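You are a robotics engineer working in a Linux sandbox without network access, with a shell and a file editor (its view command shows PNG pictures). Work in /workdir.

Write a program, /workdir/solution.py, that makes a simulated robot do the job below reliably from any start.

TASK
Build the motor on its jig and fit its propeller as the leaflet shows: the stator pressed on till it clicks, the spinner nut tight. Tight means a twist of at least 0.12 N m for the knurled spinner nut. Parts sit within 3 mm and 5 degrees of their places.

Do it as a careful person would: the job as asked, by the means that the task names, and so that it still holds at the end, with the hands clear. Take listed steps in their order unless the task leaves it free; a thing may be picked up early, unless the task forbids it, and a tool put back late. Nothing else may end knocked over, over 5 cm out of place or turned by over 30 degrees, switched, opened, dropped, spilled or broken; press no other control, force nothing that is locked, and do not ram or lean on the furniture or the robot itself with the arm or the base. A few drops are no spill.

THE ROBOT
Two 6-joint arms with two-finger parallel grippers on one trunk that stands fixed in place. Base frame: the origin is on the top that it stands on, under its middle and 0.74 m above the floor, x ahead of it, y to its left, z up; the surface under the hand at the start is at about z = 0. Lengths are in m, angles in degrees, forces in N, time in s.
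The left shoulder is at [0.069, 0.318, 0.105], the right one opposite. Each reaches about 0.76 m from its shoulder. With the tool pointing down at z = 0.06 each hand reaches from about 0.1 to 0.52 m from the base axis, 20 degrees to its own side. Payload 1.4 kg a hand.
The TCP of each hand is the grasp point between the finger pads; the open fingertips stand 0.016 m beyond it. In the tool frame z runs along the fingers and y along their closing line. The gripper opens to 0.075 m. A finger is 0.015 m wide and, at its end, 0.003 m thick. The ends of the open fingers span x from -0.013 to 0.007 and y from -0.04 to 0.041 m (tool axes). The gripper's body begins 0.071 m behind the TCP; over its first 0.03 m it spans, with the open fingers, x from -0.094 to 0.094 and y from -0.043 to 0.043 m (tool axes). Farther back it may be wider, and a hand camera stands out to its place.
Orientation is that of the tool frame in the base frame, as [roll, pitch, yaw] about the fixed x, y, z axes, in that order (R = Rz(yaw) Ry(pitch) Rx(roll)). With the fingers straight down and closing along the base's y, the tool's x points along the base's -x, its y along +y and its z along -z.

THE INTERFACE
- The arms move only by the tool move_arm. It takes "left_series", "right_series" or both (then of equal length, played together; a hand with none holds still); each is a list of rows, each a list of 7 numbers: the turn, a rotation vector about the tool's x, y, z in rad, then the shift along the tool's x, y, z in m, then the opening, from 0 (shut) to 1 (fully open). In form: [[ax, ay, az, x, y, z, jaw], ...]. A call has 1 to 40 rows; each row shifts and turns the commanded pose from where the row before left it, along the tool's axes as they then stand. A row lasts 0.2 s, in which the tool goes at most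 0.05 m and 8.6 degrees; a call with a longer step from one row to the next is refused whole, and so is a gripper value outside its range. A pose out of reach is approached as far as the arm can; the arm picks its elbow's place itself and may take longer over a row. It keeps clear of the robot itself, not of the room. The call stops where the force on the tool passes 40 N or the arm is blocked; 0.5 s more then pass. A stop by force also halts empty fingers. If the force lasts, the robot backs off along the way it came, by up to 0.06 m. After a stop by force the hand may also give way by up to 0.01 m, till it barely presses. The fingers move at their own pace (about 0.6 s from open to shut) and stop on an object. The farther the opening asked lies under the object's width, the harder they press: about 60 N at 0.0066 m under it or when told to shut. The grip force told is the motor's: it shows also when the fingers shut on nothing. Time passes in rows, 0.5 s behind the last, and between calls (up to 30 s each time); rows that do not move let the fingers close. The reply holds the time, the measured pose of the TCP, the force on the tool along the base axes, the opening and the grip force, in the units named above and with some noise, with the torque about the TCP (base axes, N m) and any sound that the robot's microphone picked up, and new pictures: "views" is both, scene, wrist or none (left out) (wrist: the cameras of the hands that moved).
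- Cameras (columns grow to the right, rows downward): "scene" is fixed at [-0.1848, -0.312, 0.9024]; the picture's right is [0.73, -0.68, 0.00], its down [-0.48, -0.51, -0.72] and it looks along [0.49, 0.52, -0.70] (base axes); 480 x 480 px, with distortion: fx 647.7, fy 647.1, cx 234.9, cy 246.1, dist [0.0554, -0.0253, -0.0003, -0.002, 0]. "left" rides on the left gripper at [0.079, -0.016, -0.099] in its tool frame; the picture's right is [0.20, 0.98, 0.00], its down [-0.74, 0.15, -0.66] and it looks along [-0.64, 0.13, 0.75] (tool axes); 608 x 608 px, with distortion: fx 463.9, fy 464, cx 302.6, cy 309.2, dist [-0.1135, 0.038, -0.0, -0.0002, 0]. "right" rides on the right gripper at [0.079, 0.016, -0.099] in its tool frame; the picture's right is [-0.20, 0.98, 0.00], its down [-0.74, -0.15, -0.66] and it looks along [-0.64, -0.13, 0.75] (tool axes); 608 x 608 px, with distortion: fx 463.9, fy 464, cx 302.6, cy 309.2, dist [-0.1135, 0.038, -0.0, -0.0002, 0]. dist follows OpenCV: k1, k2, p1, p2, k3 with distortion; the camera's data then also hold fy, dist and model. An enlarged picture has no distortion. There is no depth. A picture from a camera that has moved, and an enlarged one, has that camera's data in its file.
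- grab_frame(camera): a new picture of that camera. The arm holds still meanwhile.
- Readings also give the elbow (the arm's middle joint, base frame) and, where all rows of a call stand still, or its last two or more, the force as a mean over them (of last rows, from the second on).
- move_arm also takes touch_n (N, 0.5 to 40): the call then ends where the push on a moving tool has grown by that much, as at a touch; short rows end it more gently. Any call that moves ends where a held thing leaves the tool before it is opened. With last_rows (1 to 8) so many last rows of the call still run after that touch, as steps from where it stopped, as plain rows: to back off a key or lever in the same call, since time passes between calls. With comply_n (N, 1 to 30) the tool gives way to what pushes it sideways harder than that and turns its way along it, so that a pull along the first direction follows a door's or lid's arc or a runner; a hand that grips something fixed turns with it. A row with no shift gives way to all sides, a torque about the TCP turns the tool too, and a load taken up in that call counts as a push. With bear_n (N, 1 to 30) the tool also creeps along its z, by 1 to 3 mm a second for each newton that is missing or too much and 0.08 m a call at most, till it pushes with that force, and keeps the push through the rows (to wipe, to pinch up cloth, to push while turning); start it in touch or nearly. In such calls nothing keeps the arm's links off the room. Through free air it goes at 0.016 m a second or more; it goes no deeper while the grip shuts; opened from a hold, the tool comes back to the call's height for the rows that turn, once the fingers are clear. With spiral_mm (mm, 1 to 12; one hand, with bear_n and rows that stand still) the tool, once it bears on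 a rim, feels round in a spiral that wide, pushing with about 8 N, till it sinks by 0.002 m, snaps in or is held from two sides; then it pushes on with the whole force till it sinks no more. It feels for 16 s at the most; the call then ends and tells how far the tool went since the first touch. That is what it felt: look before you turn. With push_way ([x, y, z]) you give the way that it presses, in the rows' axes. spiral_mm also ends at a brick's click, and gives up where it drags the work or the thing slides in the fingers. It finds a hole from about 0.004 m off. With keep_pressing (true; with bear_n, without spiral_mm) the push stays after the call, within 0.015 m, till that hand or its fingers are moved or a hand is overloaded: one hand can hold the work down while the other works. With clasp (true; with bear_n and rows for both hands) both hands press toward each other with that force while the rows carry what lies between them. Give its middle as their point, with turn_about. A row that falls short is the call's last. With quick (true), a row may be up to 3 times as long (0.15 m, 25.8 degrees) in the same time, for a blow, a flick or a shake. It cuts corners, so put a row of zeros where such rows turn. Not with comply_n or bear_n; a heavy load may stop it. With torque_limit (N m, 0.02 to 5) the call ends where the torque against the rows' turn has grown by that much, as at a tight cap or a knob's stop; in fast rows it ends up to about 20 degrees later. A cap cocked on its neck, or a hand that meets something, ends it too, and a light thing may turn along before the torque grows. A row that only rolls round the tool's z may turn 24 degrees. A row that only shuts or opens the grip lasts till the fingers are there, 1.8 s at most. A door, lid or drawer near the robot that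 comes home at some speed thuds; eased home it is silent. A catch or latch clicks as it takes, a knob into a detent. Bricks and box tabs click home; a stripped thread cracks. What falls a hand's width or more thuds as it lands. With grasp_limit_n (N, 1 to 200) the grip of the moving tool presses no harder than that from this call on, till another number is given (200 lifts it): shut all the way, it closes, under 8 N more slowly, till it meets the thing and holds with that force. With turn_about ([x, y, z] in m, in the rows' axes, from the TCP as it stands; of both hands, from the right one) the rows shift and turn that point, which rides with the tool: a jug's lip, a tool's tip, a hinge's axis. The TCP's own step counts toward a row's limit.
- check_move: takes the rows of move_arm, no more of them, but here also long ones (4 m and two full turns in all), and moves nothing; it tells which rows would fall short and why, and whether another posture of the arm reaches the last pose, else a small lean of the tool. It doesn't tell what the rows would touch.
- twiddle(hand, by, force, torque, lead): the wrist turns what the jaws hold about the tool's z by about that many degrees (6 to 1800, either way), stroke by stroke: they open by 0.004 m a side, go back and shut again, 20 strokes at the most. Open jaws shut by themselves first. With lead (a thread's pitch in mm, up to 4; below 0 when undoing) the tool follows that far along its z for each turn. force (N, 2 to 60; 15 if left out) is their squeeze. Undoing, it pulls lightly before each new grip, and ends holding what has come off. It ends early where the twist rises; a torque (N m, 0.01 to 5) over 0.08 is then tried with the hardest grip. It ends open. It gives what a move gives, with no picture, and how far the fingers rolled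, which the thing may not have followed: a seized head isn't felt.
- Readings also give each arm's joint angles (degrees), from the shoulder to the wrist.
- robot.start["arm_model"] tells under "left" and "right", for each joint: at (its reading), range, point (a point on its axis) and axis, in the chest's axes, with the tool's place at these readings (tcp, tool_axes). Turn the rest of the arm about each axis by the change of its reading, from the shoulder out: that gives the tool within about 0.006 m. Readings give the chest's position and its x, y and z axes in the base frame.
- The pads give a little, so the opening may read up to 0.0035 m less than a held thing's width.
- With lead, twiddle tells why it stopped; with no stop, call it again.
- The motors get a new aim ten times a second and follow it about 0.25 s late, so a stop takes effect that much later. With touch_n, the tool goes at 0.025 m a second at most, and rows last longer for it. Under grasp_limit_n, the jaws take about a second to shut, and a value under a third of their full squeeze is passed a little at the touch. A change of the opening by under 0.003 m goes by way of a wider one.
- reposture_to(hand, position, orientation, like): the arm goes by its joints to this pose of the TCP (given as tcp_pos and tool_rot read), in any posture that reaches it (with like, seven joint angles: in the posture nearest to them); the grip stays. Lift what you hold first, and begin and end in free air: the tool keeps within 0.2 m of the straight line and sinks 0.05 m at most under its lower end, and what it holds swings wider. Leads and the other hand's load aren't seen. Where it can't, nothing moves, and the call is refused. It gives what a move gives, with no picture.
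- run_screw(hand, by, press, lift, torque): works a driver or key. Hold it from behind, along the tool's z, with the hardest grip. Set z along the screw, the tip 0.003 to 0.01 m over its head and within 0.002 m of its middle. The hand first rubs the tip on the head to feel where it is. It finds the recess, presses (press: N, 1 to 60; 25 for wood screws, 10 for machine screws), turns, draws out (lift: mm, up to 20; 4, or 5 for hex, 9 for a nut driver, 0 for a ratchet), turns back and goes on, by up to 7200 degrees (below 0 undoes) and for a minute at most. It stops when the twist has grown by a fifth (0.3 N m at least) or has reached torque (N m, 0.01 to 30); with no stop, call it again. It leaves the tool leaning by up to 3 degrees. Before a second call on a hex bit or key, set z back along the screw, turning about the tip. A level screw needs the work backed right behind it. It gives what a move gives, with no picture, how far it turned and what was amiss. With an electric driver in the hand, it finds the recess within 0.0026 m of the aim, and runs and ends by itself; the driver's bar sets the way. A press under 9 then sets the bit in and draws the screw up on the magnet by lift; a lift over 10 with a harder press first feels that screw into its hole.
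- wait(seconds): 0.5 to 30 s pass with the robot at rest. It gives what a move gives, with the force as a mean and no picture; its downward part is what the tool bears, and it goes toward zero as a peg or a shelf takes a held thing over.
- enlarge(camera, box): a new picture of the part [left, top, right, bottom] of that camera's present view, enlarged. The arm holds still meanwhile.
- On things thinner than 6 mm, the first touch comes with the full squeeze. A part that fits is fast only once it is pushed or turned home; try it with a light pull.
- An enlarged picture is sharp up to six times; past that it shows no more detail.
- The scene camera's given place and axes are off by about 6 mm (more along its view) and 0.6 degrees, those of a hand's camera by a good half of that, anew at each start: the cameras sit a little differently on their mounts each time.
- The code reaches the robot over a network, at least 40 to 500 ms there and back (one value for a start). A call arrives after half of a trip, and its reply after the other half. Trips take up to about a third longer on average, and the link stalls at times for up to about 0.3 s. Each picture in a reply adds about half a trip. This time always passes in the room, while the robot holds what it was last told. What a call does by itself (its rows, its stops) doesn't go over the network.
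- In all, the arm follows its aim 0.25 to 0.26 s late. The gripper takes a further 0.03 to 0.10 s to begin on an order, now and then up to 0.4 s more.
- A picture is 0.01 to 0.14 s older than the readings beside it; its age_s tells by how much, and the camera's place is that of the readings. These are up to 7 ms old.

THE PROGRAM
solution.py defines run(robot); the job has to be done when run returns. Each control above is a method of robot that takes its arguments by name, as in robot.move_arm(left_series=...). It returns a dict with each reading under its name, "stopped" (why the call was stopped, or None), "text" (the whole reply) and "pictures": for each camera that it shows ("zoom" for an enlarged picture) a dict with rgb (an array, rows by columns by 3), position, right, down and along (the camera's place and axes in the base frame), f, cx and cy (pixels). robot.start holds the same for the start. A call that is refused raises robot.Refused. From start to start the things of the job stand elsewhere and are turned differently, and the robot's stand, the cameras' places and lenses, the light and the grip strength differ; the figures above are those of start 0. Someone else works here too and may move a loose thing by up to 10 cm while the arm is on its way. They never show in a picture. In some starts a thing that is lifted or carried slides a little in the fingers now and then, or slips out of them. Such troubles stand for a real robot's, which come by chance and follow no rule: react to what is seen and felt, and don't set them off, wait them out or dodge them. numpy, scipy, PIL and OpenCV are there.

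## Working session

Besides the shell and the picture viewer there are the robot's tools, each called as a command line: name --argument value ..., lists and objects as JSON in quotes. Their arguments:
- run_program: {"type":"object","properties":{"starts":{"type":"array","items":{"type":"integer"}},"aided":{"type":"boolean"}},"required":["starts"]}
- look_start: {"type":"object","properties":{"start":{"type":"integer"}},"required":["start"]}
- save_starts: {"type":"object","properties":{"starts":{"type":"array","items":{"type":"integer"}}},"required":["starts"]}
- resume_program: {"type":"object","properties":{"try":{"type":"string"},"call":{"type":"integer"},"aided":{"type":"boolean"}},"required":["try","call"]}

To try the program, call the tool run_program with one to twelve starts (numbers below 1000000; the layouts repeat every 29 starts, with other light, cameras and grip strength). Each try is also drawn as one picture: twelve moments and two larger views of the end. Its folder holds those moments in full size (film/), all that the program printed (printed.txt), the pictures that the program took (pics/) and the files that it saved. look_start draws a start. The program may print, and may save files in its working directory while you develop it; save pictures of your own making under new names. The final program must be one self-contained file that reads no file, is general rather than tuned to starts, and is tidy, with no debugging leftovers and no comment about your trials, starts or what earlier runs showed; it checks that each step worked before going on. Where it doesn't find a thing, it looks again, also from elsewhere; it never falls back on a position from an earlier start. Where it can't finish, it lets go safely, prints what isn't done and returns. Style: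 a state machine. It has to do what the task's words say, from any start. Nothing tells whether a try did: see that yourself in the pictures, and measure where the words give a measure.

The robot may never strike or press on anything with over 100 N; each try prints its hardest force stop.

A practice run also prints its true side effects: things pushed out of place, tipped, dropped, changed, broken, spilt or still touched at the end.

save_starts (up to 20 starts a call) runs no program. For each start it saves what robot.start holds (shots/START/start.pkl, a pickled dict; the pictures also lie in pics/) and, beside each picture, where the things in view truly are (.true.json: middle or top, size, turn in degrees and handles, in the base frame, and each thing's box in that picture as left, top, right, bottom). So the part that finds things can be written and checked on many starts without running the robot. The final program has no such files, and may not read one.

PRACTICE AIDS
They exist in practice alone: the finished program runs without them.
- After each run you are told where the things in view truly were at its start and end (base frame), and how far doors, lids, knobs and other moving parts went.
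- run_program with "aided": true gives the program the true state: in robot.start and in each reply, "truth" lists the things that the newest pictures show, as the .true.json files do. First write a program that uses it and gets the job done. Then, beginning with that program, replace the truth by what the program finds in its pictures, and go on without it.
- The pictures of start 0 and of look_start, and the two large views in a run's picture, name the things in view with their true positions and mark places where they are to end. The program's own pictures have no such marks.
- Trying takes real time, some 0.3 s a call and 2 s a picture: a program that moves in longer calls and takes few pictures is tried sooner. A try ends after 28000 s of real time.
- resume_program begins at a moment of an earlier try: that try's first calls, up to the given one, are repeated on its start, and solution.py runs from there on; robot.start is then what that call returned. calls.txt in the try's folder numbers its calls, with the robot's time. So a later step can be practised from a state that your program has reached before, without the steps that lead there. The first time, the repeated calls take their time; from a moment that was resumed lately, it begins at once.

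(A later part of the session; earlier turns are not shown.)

```bash
cd /workdir; wc -l src/*.py xg.py; cat mk.sh; cat ed.py; cat src/a_geom.py src/b_vision.py
```

```text
   147 src/a_geom.py
   431 src/b_vision.py
   213 src/c_shapes.py
   247 src/d_arm.py
   160 src/e_bench.py
   248 src/f_plan.py
   681 src/g_job.py
    85 xg.py
  2212 total
#!/bin/bash
cd /workdir; cat src/[a-g]_*.py "$@" > solution.py; python3 -m py_compile solution.py; python3 -m pyflakes solution.py 2>/dev/null | head; wc -l solution.py
def sub(p,a,b,n=1):
    s=open(p).read(); assert s.count(a)>=1,(p,a); assert n==0 or s.count(a)==n,(p,a,s.count(a)); open(p,'w').write(s.replace(a,b))
def between(p,a,b,new):
    s=open(p).read(); i=s.index(a); j=s.index(b,i) if b else len(s); open(p,'w').write(s[:i]+new+s[j:])
A,B,C,D,E,F,G=['/workdir/src/'+n for n in ('a_geom.py','b_vision.py','c_shapes.py','d_arm.py','e_bench.py','f_plan.py','g_job.py')]
X='/workdir/xg.py'
from enum import Enum, auto
from functools import cached_property, lru_cache
from itertools import product

import cv2
import numpy as np
from scipy.optimize import least_squares
from scipy.spatial import ConvexHull
from scipy.spatial.transform import Rotation

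MM = 1e-3
DEG = np.pi / 180
UP = np.array([0.0, 0.0, 1.0])


# ---------------------------------------------------------------- rigid poses

def pose(position=(0, 0, 0), rotation=None):
    out = np.eye(4)
    out[:3, 3] = position
    if rotation is not None:
        out[:3, :3] = rotation
    return out


def spin(vector):
    return cv2.Rodrigues(np.asarray(vector, float))[0]


def spin_vector(rotation):
    return Rotation.from_matrix(rotation).as_rotvec()


def upright(x, y, z, yaw=0.0):
    return pose((x, y, z), spin(UP * yaw))


def inverse(frame):
    return pose(-frame[:3, :3].T @ frame[:3, 3], frame[:3, :3].T)


def carry(frame, points):
    return np.asarray(points, float) @ frame[:3, :3].T + frame[:3, 3]


def shifted(frame, offset):
    return pose(frame[:3, 3] + offset, frame[:3, :3])


def unit(vector):
    return vector / (np.linalg.norm(vector, axis=-1, keepdims=True) + 1e-12)


def turn_between(a, b):
    axis = np.cross(a, b)
    return spin(unit(axis) * np.arctan2(np.linalg.norm(axis), np.dot(a, b)))


def wrap(angle, period=2 * np.pi):
    return (angle + period / 2) % period - period / 2


def heading(frame):
    return np.arctan2(frame[1, 0], frame[0, 0])


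def tilt_of(frame):
    return np.arccos(np.clip(frame[2, 2], -1, 1))


def apart(a, b):
    """The distance between points as seen from above."""
    return np.linalg.norm(a[..., :2] - b[..., :2], axis=-1)


def level_way(angle):
    return np.array([np.cos(angle), np.sin(angle), 0.0])


def swung(frame, centre, turn):
    """The frame, turned about a point by a rotation vector."""
    return pose(centre, spin(turn)) @ shifted(frame, -centre)


def distance_to_line(points, start, end):
    along = np.clip((points - start) @ (end - start) / ((end - start) @ (end - start)), 0, 1)
    return np.linalg.norm(points - start - along[:, None] * (end - start), axis=1)


def fingers_down(yaw, lean=0.0):
    """Tool axes with the camera facing along yaw and the fingers leaning that way."""
    return spin(UP * yaw) @ spin((0, -lean, 0)) @ np.diag([-1.0, 1.0, -1.0])


# ---------------------------------------------------------------- kinematics

UPPER_ARM, FOREARM, FOREARM_BEND = 0.264, 0.25224, 13.76 * DEG
SHOULDER_OUT, WRIST_LINK, HAND_LENGTH, FINGER_OFFSET = 0.02, 0.074, 0.1663, 0.044
JOINT_LOW = np.array([-148, -88, 2, -88, -88, -118]) * DEG
JOINT_HIGH = np.array([148, 118, 150, 88, 88, 118]) * DEG


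def to_polar(base, tool):
    """Azimuth, radius and height of the wrist about the arm's base; pitch, swing and roll."""
    x, z = tool[:3, 0], tool[:3, 2]
    wrist = tool[:3, 3] - FINGER_OFFSET * x - HAND_LENGTH * z - base
    azimuth = np.arctan2(wrist[1], wrist[0])
    out = np.array([np.cos(azimuth), np.sin(azimuth), 0.0])
    swing = np.arcsin(np.clip(z[1] * out[0] - z[0] * out[1], -1, 1))
    pitch = np.arctan2(z @ out, z[2]) % (2 * np.pi)
    rest = np.cos(pitch) * out - np.sin(pitch) * UP
    roll = np.arctan2(np.linalg.det([z, rest, x]), x @ rest)
    return np.array([azimuth, np.hypot(wrist[0], wrist[1]), wrist[2], pitch, swing, roll])


def from_polar(base, polar):
    azimuth, radius, height, pitch, swing, roll = polar
    axes = spin(UP * azimuth) @ spin((0, pitch, 0)) @ spin((-swing, 0, 0)) @ spin(UP * roll)
    wrist = base + (radius * np.cos(azimuth), radius * np.sin(azimuth), height)
    return pose(wrist + FINGER_OFFSET * axes[:, 0] + HAND_LENGTH * axes[:, 2], axes)


def polar_joints(polar):
    """Joint angles of a polar pose, and how much farther the arm could stretch."""
    azimuth, radius, height, pitch, swing, roll = polar
    out = radius - SHOULDER_OUT - WRIST_LINK * np.sin(pitch)
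    up = height - WRIST_LINK * np.cos(pitch)
    span = np.hypot(out, up)
    bend = np.arccos(np.clip((span ** 2 - UPPER_ARM ** 2 - FOREARM ** 2) / (2 * UPPER_ARM * FOREARM), -1, 1))
    shoulder = np.arctan2(out, up) - np.arctan2(FOREARM * np.sin(bend), UPPER_ARM + FOREARM * np.cos(bend))
    elbow = bend + FOREARM_BEND
    return np.array([azimuth, shoulder, elbow, pitch - shoulder - elbow, swing, roll]), UPPER_ARM + FOREARM - span


def joints_polar(joints):
    azimuth, shoulder, elbow, wrist, swing, roll = joints
    forearm, pitch = shoulder + elbow - FOREARM_BEND, shoulder + elbow + wrist
    radius = SHOULDER_OUT + UPPER_ARM * np.sin(shoulder) + FOREARM * np.sin(forearm) + WRIST_LINK * np.sin(pitch)
    height = UPPER_ARM * np.cos(shoulder) + FOREARM * np.cos(forearm) + WRIST_LINK * np.cos(pitch)
    return np.array([azimuth, radius, height, pitch, swing, roll])


def polar_slack(polar):
    """Room to the nearest limit, counted in degrees or in millimetres of stretch."""
    joints, stretch = polar_joints(polar + (0, 0, 0.012, 0, 0, 0))
    return min(np.min(joints - JOINT_LOW) / DEG, np.min(JOINT_HIGH - joints) / DEG, stretch / MM)


# ---------------------------------------------------------------- pictures

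CHANNELS = np.float32([[0.0, 0.0, 0.0], [1 / 3, 1 / 3, 1 / 3], [1.0, -1.0, 0.0], [0.5, 0.5, -1.0]])
ANY, LIGHT, WARM, YELLOW = 0, 1, 2, 3
BOTH, NEAR, FAR = 0, 1, -1
BINS = 16

# Ranges of redness, blueness and brightness, as logarithms and compared with the bench's mat.
PAINTS = dict(
    mat=((-0.09, 0.09), (-0.05, 0.05), (-0.8, 0.55)),
    cream=((0.17, 0.42), (-0.16, 0.0), (-0.45, 0.9)),
    backdrop=((-0.09, 0.42), (-0.16, 0.05), (-0.6, 0.9)),
    steel=((0.11, 0.34), (-0.01, 0.12), (-1.0, 0.7)),
    black=((0.11, 0.38), (-0.04, 0.13), (-2.2, -0.4)),
    teal=((-1.2, -0.14), (-0.06, 0.14), (-1.6, 0.1)),
    seal=((0.38, 1.2), (-0.1, 0.08), (-1.3, 0.2)),
    red=((0.9, 2.6), (-0.3, 0.12), (-1.7, 0.1)),
    brass=((0.15, 0.58), (-1.2, -0.16), (-1.2, 0.4)),
    copper=((0.45, 1.3), (-0.9, -0.12), (-1.4, 0.2)))


class View:
    """A picture with its lens, placed by frame in whatever frame the caller works in."""

    def __init__(self, picture, frame=None):
        self.rgb = np.asarray(picture['rgb'])
        self.size = self.rgb.shape[0]
        self.focal = np.array([picture['f'], picture.get('fy', picture['f'])], float)
        self.centre = np.array([picture['cx'], picture['cy']], float) - 0.5
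        self.dist = np.asarray(picture.get('dist', np.zeros(5)), float)
        if frame is None:
            axes = np.stack([picture['right'], picture['down'], picture['along']], axis=1)
            frame = pose(picture['position'], Rotation.from_matrix(axes).as_matrix())
        self.frame = frame
        self.smooth = cv2.GaussianBlur(self.rgb.astype(np.float32), (0, 0), 0.9)
        self.maps, self.paints = {}, {}

    @property
    def eye(self):
        return self.frame[:3, 3]

    def project(self, points):
        local = (points - self.eye) @ self.frame[:3, :3]
        flat = np.clip(local[..., :2] / np.maximum(local[..., 2:], 1e-3), -3, 3)
        if self.dist.any():
            k1, k2, p1, p2 = self.dist[:4]
            x, y = flat[..., :1], flat[..., 1:]
            r2 = np.minimum(x * x + y * y, 1.2)
            flat = flat * (1 + r2 * (k1 + k2 * r2) + 2 * p1 * y + 2 * p2 * x) + r2 * np.array([p2, p1])
        return flat * self.focal + self.centre

    def rays(self, pixels):
        flat = (np.asarray(pixels, float) - self.centre) / self.focal
        flat = cv2.undistortPoints(flat.reshape(-1, 1, 2), np.eye(3), self.dist).reshape(flat.shape)
        return np.concatenate([flat, np.ones(flat.shape[:-1] + (1,))], -1) @ self.frame[:3, :3].T

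    def on_plane(self, pixels, height):
        rays = self.rays(pixels)
        return self.eye + rays * ((height - self.eye[2]) / np.minimum(rays[..., 2:], -1e-3))

    def scale(self, point):
        """Pixels per metre at that point."""
        return self.focal[0] / max((point - self.eye) @ self.frame[:3, 2], 0.02)

    def shows(self, pixels, margin=2):
        return np.all((pixels >= margin) & (pixels <= self.size - 1 - margin), axis=-1)

    def colours(self, pixels):
        grid = np.float32(pixels).reshape(-1, pixels.shape[-2], 2)
        out = cv2.remap(self.smooth, grid, None, cv2.INTER_LINEAR, borderMode=cv2.BORDER_REPLICATE)
        return out.reshape(pixels.shape[:-1] + (3,))

    def paint(self, name):
        """Which pixels have that paint."""
        if not self.paints:
            level = np.log(self.smooth + 8)
            tones = np.dstack([level[..., 0] - level[..., 1], level[..., 2] - level[..., 1], level.mean(2)])
            sample = tones[::4, ::4].reshape(-1, 3)
            sample = sample[(sample[:, 0] < -0.13) & (sample[:, 2] > 3.8)]
            mat = np.median(sample, axis=0) if len(sample) > 500 else np.full(3, 9.0)
            for paint, ranges in PAINTS.items():
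                self.paints[paint] = cv2.inRange(tones, *(mat + np.transpose(ranges))) > 0
        return self.paints[name]

    def in_plain_sight(self, screens, border=8):
        """Which pixels look past the screens, with a border of so many pixels."""
        ticks = np.arange(self.size // 4) * 4 + 1.5
        far = self.eye + self.rays(np.dstack(np.meshgrid(ticks, ticks)).reshape(-1, 2))
        hidden = np.uint8(hidden_by(screens, far, self.eye)).reshape(len(ticks), -1)
        hidden = cv2.dilate(hidden, np.ones((2 * (border // 4) + 1,) * 2, np.uint8))
        return cv2.resize(hidden, (self.size, self.size), interpolation=cv2.INTER_NEAREST) == 0

    def sample(self, mask, pixels):
        cells = np.clip(np.rint(pixels).astype(int), 0, self.size - 1)
        return mask[cells[..., 1], cells[..., 0]] & self.shows(pixels)

    def edge_maps(self, shrink):
        """For each channel and direction, how clearly an edge runs through each pixel."""
        if shrink not in self.maps:
            size = self.size // shrink
            small = cv2.resize(self.smooth[:size * shrink, :size * shrink], (size, size), interpolation=cv2.INTER_AREA)
            level = cv2.blur(small.mean(2), (5, 5)) + 25
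            gx, gy = (cv2.Sobel(small, cv2.CV_32F, *way, scale=0.25) / level[..., None] for way in ((1, 0), (0, 1)))
            maps = np.zeros((len(CHANNELS), BINS, size, size), np.uint8)
            for k in range(BINS // 2):
                c, s = np.cos(2 * np.pi * k / BINS), np.sin(2 * np.pi * k / BINS)
                across, along = np.float32(c) * gx + np.float32(s) * gy, np.float32(c) * gy - np.float32(s) * gx
                for channel in range(len(CHANNELS)):
                    step, slant = response(across, channel), np.abs(response(along, channel))
                    for index, signed in ((k, step), (k + BINS // 2, step if channel == ANY else -step)):
                        clear = np.maximum(signed - 1.5 * slant, 0)
                        maps[channel, index] = 255 * clear / (clear + 0.05)
            self.maps[shrink] = maps
        return self.maps[shrink]


def response(change, channel):
    if channel == ANY:
        return np.sqrt(np.einsum('...i,...i->...', change, change) / 2)
    return change @ CHANNELS[channel]


# ---------------------------------------------------------------- shapes

class Barrel:
    """An upright solid or hollow cylinder that hides what lies behind it."""

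    def __init__(self, outer, bottom, top, inner=0.0, at=(0.0, 0.0)):
        self.outer, self.bottom, self.top, self.inner = outer * MM, bottom * MM, top * MM, inner * MM
        self.at = np.array([*at, 0.0]) * MM

    def hides(self, points, eye):
        start, way = points - self.at, eye - points
        rise = np.where(np.abs(way[:, 2]) < 1e-9, 1e-9, way[:, 2])
        cuts = np.sort([(self.bottom - start[:, 2]) / rise, (self.top - start[:, 2]) / rise], axis=0)
        first, last = np.maximum(cuts[0], 0), np.minimum(cuts[1], 1)
        start, way = start[:, :2], way[:, :2]
        nearest = np.clip(-(start * way).sum(1) / ((way * way).sum(1) + 1e-12), first, last)
        radii = [np.linalg.norm(start + way * t[:, None], axis=1) for t in (nearest, first, last)]
        return (last > first) & (radii[0] < self.outer) & (np.maximum(radii[1], radii[2]) > self.inner)

    def gap(self, points):
        """About how far each point is from it; below zero inside."""
        aside = np.hypot(points[..., 0] - self.at[0], points[..., 1] - self.at[1]) - self.outer
        return np.maximum(aside, points[..., 2] - self.top)


class Hull:
    """A convex solid that hides what lies behind it."""

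    def __init__(self, corners):
        self.planes = np.unique(np.round(ConvexHull(np.asarray(corners, float) * MM).equations, 7), axis=0)

    def hides(self, points, eye):
        height = points @ self.planes[:, :3].T + self.planes[:, 3]
        rate = (eye - points) @ self.planes[:, :3].T
        cut = -height / np.where(np.abs(rate) < 1e-12, 1e-12, rate)
        return np.where(rate < 0, cut, 0).max(1).clip(0) < np.where(rate >= 0, cut, 1).min(1).clip(None, 1)

    def gap(self, points):
        return (points @ self.planes[:, :3].T + self.planes[:, 3]).max(-1)


class Raised:
    """The solids of a shape, raised by some millimetres."""

    def __init__(self, shape, lift):
        self.shape, self.lift = shape, UP * lift * MM

    def hides(self, points, eye):
        return self.shape.hides(points - self.lift, eye - self.lift)


def block(xs, ys, zs):
    return Hull([(x, y, z) for x in xs for y in ys for z in zs])


def ring(radius, height, count, phase=0):
    angle = phase * DEG + np.arange(count) * 2 * np.pi / count
    return np.stack([radius * np.cos(angle), radius * np.sin(angle), height + 0 * angle], axis=1)


class Shape:
    """The edges, solids and coloured faces of a thing. It is built in millimetres.

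    An edge's channel names what is stronger on its inner side; below zero, on its outer side.
    An edge marked NEAR or FAR counts only where its outer side faces toward or away from the eye.
    """

    def __init__(self, pitch, symmetry=0.0):
        self.pitch, self.symmetry = pitch, symmetry
        self.edges, self.flanks, self.solids, self.faces = [], [], [], []

    def edge(self, points, tangents, outward, channel, weight, side=BOTH):
        rows = np.broadcast_arrays(points * MM, tangents, outward, np.array([[channel, weight, side]]))
        self.edges.append(np.concatenate(rows, axis=1))
        return self

    def circle(self, radius, height, channel=ANY, at=(0.0, 0.0), arc=(0, 360), weight=1.0, side=BOTH):
        span = (arc[1] - arc[0]) * DEG
        count = int(max(radius * span / self.pitch, 2 * span))
        angle = arc[0] * DEG + span * (np.arange(count) + 0.5) / count
        outward = np.stack([np.cos(angle), np.sin(angle), 0 * angle], axis=1)
        return self.edge(outward * radius + (*at, height), np.cross(UP, outward), outward, channel, weight, side)

    def line(self, start, end, channel=ANY, outward=None, weight=1.0, side=BOTH):
        start, end = np.array(start, float), np.array(end, float)
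        count = int(max(np.linalg.norm(end - start) / self.pitch, 2))
        points = start + (end - start) * ((np.arange(count) + 0.5) / count)[:, None]
        tangent = unit(end - start)
        outward = np.cross(tangent, UP) if outward is None else outward
        return self.edge(points, tangent, outward, channel, weight, side)

    def outline(self, corners, height, channel=ANY, weight=1.0, side=BOTH):
        for start, end in zip(corners, [*corners[1:], corners[0]]):
            self.line((*start, height), (*end, height), channel, weight=weight, side=side)
        return self

    def flank(self, low, high, channel=ANY, at=(0.0, 0.0), weight=1.0):
        """The two sides of a cone or cylinder between two (radius, height) pairs."""
        self.flanks.append((np.array([low, high]) * MM, np.array([*at, 0.0]) * MM, channel, weight))
        return self

    def solid(self, *solids):
        self.solids += solids
        return self

    def band(self, paint, share, radius, height):
        """At least that share of a circle about its axis has the paint."""
        self.faces.append((paint, share, ring(radius, height, 10) * MM, False))
        return self

    def patches(self, paint, share, points):
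        """At least that share of the points, which turn with the thing, have the paint."""
        self.faces.append((paint, share, np.array(points) * MM, True))
        return self

    def include(self, other, lift):
        """Take over the edges and solids of another shape, raised by lift."""
        self.edges += [rows + np.eye(12)[2] * lift * MM for rows in other.edges]
        self.flanks += [(ends + (0, lift * MM), *rest) for ends, *rest in other.flanks]
        return self.solid(Raised(other, lift))

    @cached_property
    def radius(self):
        return max(np.hypot(rows[:, 0], rows[:, 1]).max() for rows in self.edges)

    @cached_property
    def turns(self):
        """Turns about its axis that make it look different."""
        step = min(4 * MM / self.radius, 6 * DEG)
        return np.linspace(0, self.symmetry * DEG, max(int(self.symmetry * DEG / step), 1), endpoint=False)

    def hides(self, points, eye):
        hidden = np.zeros(len(points), bool)
        for solid in self.solids:
            hidden |= solid.hides(points, eye)
        return hidden

    def edges_from(self, eye):
        """Rows of point, tangent, outward way, channel and weight, with the flanks as seen from eye."""
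        rows = list(self.edges)
        for ((r0, z0), (r1, z1)), at, channel, weight in self.flanks:
            offset = eye - at
            apart = (r0 + (r1 - r0) * (offset[2] - z0) / (z1 - z0)) / max(np.hypot(offset[0], offset[1]), 1e-6)
            if abs(apart) < 0.95:
                count = int(max((z1 - z0) / MM / self.pitch, 2))
                along = ((np.arange(count) + 0.5) / count)[:, None]
                for angle in np.arctan2(offset[1], offset[0]) + np.arccos(apart) * np.array([-1, 1]):
                    outward = np.array([np.cos(angle), np.sin(angle), 0.0])
                    start, end = at + outward * r0 + UP * z0, at + outward * r1 + UP * z1
                    parts = start + (end - start) * along, unit(end - start), outward, np.array([channel, weight, BOTH])
                    rows.append(np.concatenate(np.broadcast_arrays(*parts), axis=1))
        rows = np.concatenate(rows)
        return rows[rows[:, 11] * (unit(eye - rows[:, :3]) * rows[:, 6:9]).sum(1) >= 0]


def hidden_by(screens, points, eye):
    """Which points are out of sight behind the (shape, frame) pairs."""
    hidden = np.zeros(len(points), bool)
    for shape, frame in screens:
        back = inverse(frame)
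        hidden |= shape.hides(carry(back, points), carry(back, eye))
    return hidden


class Trace:
    """The edge points of a shape that a view should show, and how they lie in the picture."""

    def __init__(self, view, shape, frame, screens=(), margin=3):
        rows = shape.edges_from(carry(inverse(frame), view.eye))
        points = carry(frame, rows[:, :3])
        pixels = view.project(points)
        lifted = points + 0.4 * MM * unit(view.eye - points)
        facing = ~hidden_by([(shape, frame)], lifted, view.eye)
        keep = facing & view.shows(pixels, margin) & ~hidden_by(screens, lifted, view.eye)
        self.share = rows[keep, 10].sum() / max(rows[facing, 10].sum(), 1e-6)
        rows, self.points, self.pixels = rows[keep], points[keep], pixels[keep]
        self.local, self.channel, self.weight = rows[:, :3], rows[:, 9].astype(int), rows[:, 10]
        self.along = unit(view.project(self.points + 1e-5 * rows[:, 3:6] @ frame[:3, :3].T) - self.pixels)
        outward = view.project(self.points + 1e-5 * rows[:, 6:9] @ frame[:3, :3].T) - self.pixels
        normal = self.along[:, ::-1] * (1, -1)
        flip = ((normal * outward).sum(1) > 0) == (self.channel >= 0)
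        self.normal = np.where(flip[:, None], -normal, normal)
        self.channel = np.abs(self.channel)

    def search(self, view, reach):
        """Offset in pixels along each normal to the likeliest edge within reach, and its clearness."""
        stride = max(1.0, reach / 10)
        steps = np.arange(-np.ceil(reach / stride) - 2, np.ceil(reach / stride) + 3) * stride
        line = self.pixels[:, None] + self.normal[:, None] * steps[None, :, None]
        profile = sum(view.colours(line + side * self.along[:, None]) for side in (-1.5, 0, 1.5)) / 3
        change = (profile[:, 2:] - profile[:, :-2]) / (profile.mean((1, 2)) + 25)[:, None, None]
        strength = np.zeros(change.shape[:2])
        for channel in np.unique(self.channel):
            strength[self.channel == channel] = response(change[self.channel == channel], channel)
        before, middle, after = strength[:, :-2], strength[:, 1:-1], strength[:, 2:]
        peak = (middle >= before) & (middle > after) & (middle > 0.012)
        offsets = steps[2:-2] + stride * 0.5 * (after - before) / np.maximum(2 * middle - before - after, 1e-6)
        clear = np.where(peak, middle / (np.abs(middle) + 0.05), 0)
        best = (clear * np.exp(-0.5 * (np.clip(offsets / reach, -9, 9) / 0.7) ** 2)).argmax(1)
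        rows = np.arange(len(best))
        return np.where(peak[rows, best], offsets[rows, best], 0), clear[rows, best]


def scan(view, shape, frames, offsets, screens=(), grain=1.0 * MM, count=1):
    """Try each frame at each offset against the picture's edges; gives the best few that lie apart."""
    shrink = int(np.clip(round(grain * view.scale(frames[0][:3, 3])), 1, 16))
    maps, table = view.edge_maps(shrink), np.zeros((len(frames), len(offsets)))
    for row, frame in zip(table, frames):
        trace = Trace(view, shape, frame, screens, margin=-20)
        if len(trace.points) < 12:
            continue
        pick = np.unique(np.linspace(0, len(trace.points) - 1, 140).astype(int))
        way = np.round(np.arctan2(trace.normal[pick, 1], trace.normal[pick, 0]) * BINS / (2 * np.pi)).astype(int) % BINS
        pixels = view.project(np.float32(trace.points[pick][None] + offsets[:, None]))
        cells = np.clip(((pixels + 0.5) / shrink).astype(int), 0, maps.shape[-1] - 1)
        found = maps[trace.channel[pick], way, cells[..., 1], cells[..., 0]] * view.shows(pixels)
        row[:] = found @ trace.weight[pick] / (255 * trace.weight[pick].sum())
    best, spots = [], view.project(frames[0][:3, 3] + offsets)
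    for _ in range(count):
        row, column = np.unravel_index(table.argmax(), table.shape)
        best.append(shifted(frames[row], offsets[column]))
        table[row, np.linalg.norm(spots - spots[column], axis=1) < 1.6 * shrink] = 0
    return best


def lattice(reach, step, heights=(0.0,)):
    ticks = np.arange(-np.ceil(reach / step), np.ceil(reach / step) + 1) * step
    return np.array([(x, y, z) for x in ticks for y in ticks for z in heights if np.hypot(x, y) <= reach + step])


def nudged(frame, step):
    return pose(frame[:3, 3] + step[:3], spin(step[3:]) @ frame[:3, :3])


def fit(views, shape, frame, slack, screens=(), reach=1.5 * MM, prior=None):
    """Move frame till the shape's edges lie on the pictures' edges.

    slack is how far it is expected to differ from prior: three shifts and three turns.
    Gives the frame, how well its visible edges were found (0 to 1), and the share that is visible.
    """
    prior = frame if prior is None else prior
    stiffness = 1 / np.asarray(slack, float) ** 2
    support = share = 0.0
    for shrink in (1.0, 1.0, 0.7, 0.5, 0.35, 0.25, 0.2):
        rows = []
        for view in views:
            trace = Trace(view, shape, frame, screens)
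            if len(trace.points) >= 8:
                span = max(reach * shrink * view.scale(frame[:3, 3]), 2.5)
                offsets, clear = trace.search(view, span)
                rows.append((view, trace, trace.pixels + trace.normal * offsets[:, None], clear, span))
        if not rows:
            return frame, 0.0, 0.0
        for _ in range(3):
            drift = np.concatenate([frame[:3, 3] - prior[:3, 3], spin_vector(frame[:3, :3] @ prior[:3, :3].T)])
            normal, pull, found = np.diag(stiffness), -stiffness * drift, []
            for view, trace, targets, clear, span in rows:
                points = carry(frame, trace.local)
                pixels = view.project(points)
                miss = ((targets - pixels) * trace.normal).sum(1)
                slope = ((view.project(points + 1e-5 * np.eye(3)[:, None]) - pixels) * trace.normal).sum(2).T / 1e-5
                slope = np.concatenate([slope, np.cross(points - frame[:3, 3], slope)], axis=1)
                weight = trace.weight * clear / (1 + (miss / (0.3 * span)) ** 2) ** 2
                weight = weight * min(1.0, 60 / len(miss)) / (0.25 * span) ** 2
                normal, pull = normal + (slope.T * weight) @ slope, pull + (slope.T * weight) @ miss
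                close = np.exp(-0.5 * (miss / max(0.15 * MM * view.scale(frame[:3, 3]), 0.8)) ** 2)
                found.append(np.average(close * np.minimum(2 * clear, 1), weights=trace.weight))
            frame = nudged(frame, np.linalg.solve(normal, pull))
        support, share = float(np.mean(found)), max(row[1].share for row in rows)
    return frame, support, share


def locate(view, shape, guesses, spread, slack, screens=()):
    """Search for the shape within spread of the guessed frames, then fit it."""
    origin = guesses[0][:3, 3]
    grain = float(np.clip(shape.radius / 25, spread / 16, max(spread / 16, 1.5 * MM)))
    rung = grain * np.linalg.norm(view.eye - origin) / shape.radius
    depths = np.outer(np.arange(-round(slack[2] / rung), round(slack[2] / rung) + 1) * rung, unit(view.eye - origin))
    count = 3 if len(depths) == 1 else 2 if len(depths) == 3 else 1
    starts = [start for depth in depths for start in scan(view, shape, guesses, lattice(spread, grain) + depth, screens, grain, count)]
    return max((fit([view], shape, start, slack, screens, 1.5 * grain) for start in starts), key=lambda found: found[1])


def spot(view, shape, level, plain, farthest, count=3):
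    """Frames on that level where the plain part of the picture has the shape's paints, the likeliest first."""
    paint, _, points, _ = shape.faces[0]
    stride, top = 2 if shape.radius < 0.03 else 3, UP * points[0, 2]
    busy = cv2.blur(np.float32(view.paint(paint) & plain), (31, 31)) > 0.015
    if not busy[::stride, ::stride].any():
        return []
    origins = view.on_plane(np.argwhere(busy[::stride, ::stride])[:, ::-1] * stride, level + top[2]) - top
    origins = origins[np.linalg.norm(origins - view.eye, axis=1) < farthest]
    yaws, scores, turned_yet = np.zeros(len(origins)), np.zeros(len(origins)), False
    for paint, least, points, turning in shape.faces:
        if turning and not turned_yet:
            yaws, turned_yet = np.tile(shape.turns, len(origins)), True
            origins, scores = np.repeat(origins, len(shape.turns), axis=0), np.repeat(scores, len(shape.turns))
        flat = np.exp(1j * yaws)[:, None] * (points[:, 0] + 1j * points[:, 1])
        pixels = view.project(origins[:, None] + np.dstack([flat.real, flat.imag, 0 * flat.real + points[:, 2]]))
        share = view.sample(view.paint(paint) & plain, pixels).sum(1) / np.maximum(view.sample(plain, pixels).sum(1), 0.7 * len(points))
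        origins, yaws, scores = (values[share >= least] for values in (origins, yaws, scores + share))
    found = []
    while len(origins) and len(found) < count:
        apart = np.linalg.norm(origins - origins[scores.argmax()], axis=1)
        best = (apart < 0.004) & (scores > scores.max() - 0.05)
        found.append(upright(*origins[best].mean(0), yaws[scores.argmax()]))
        origins, yaws, scores = (values[apart > min(shape.radius, 0.03) + 0.005] for values in (origins, yaws, scores))
    return found
```

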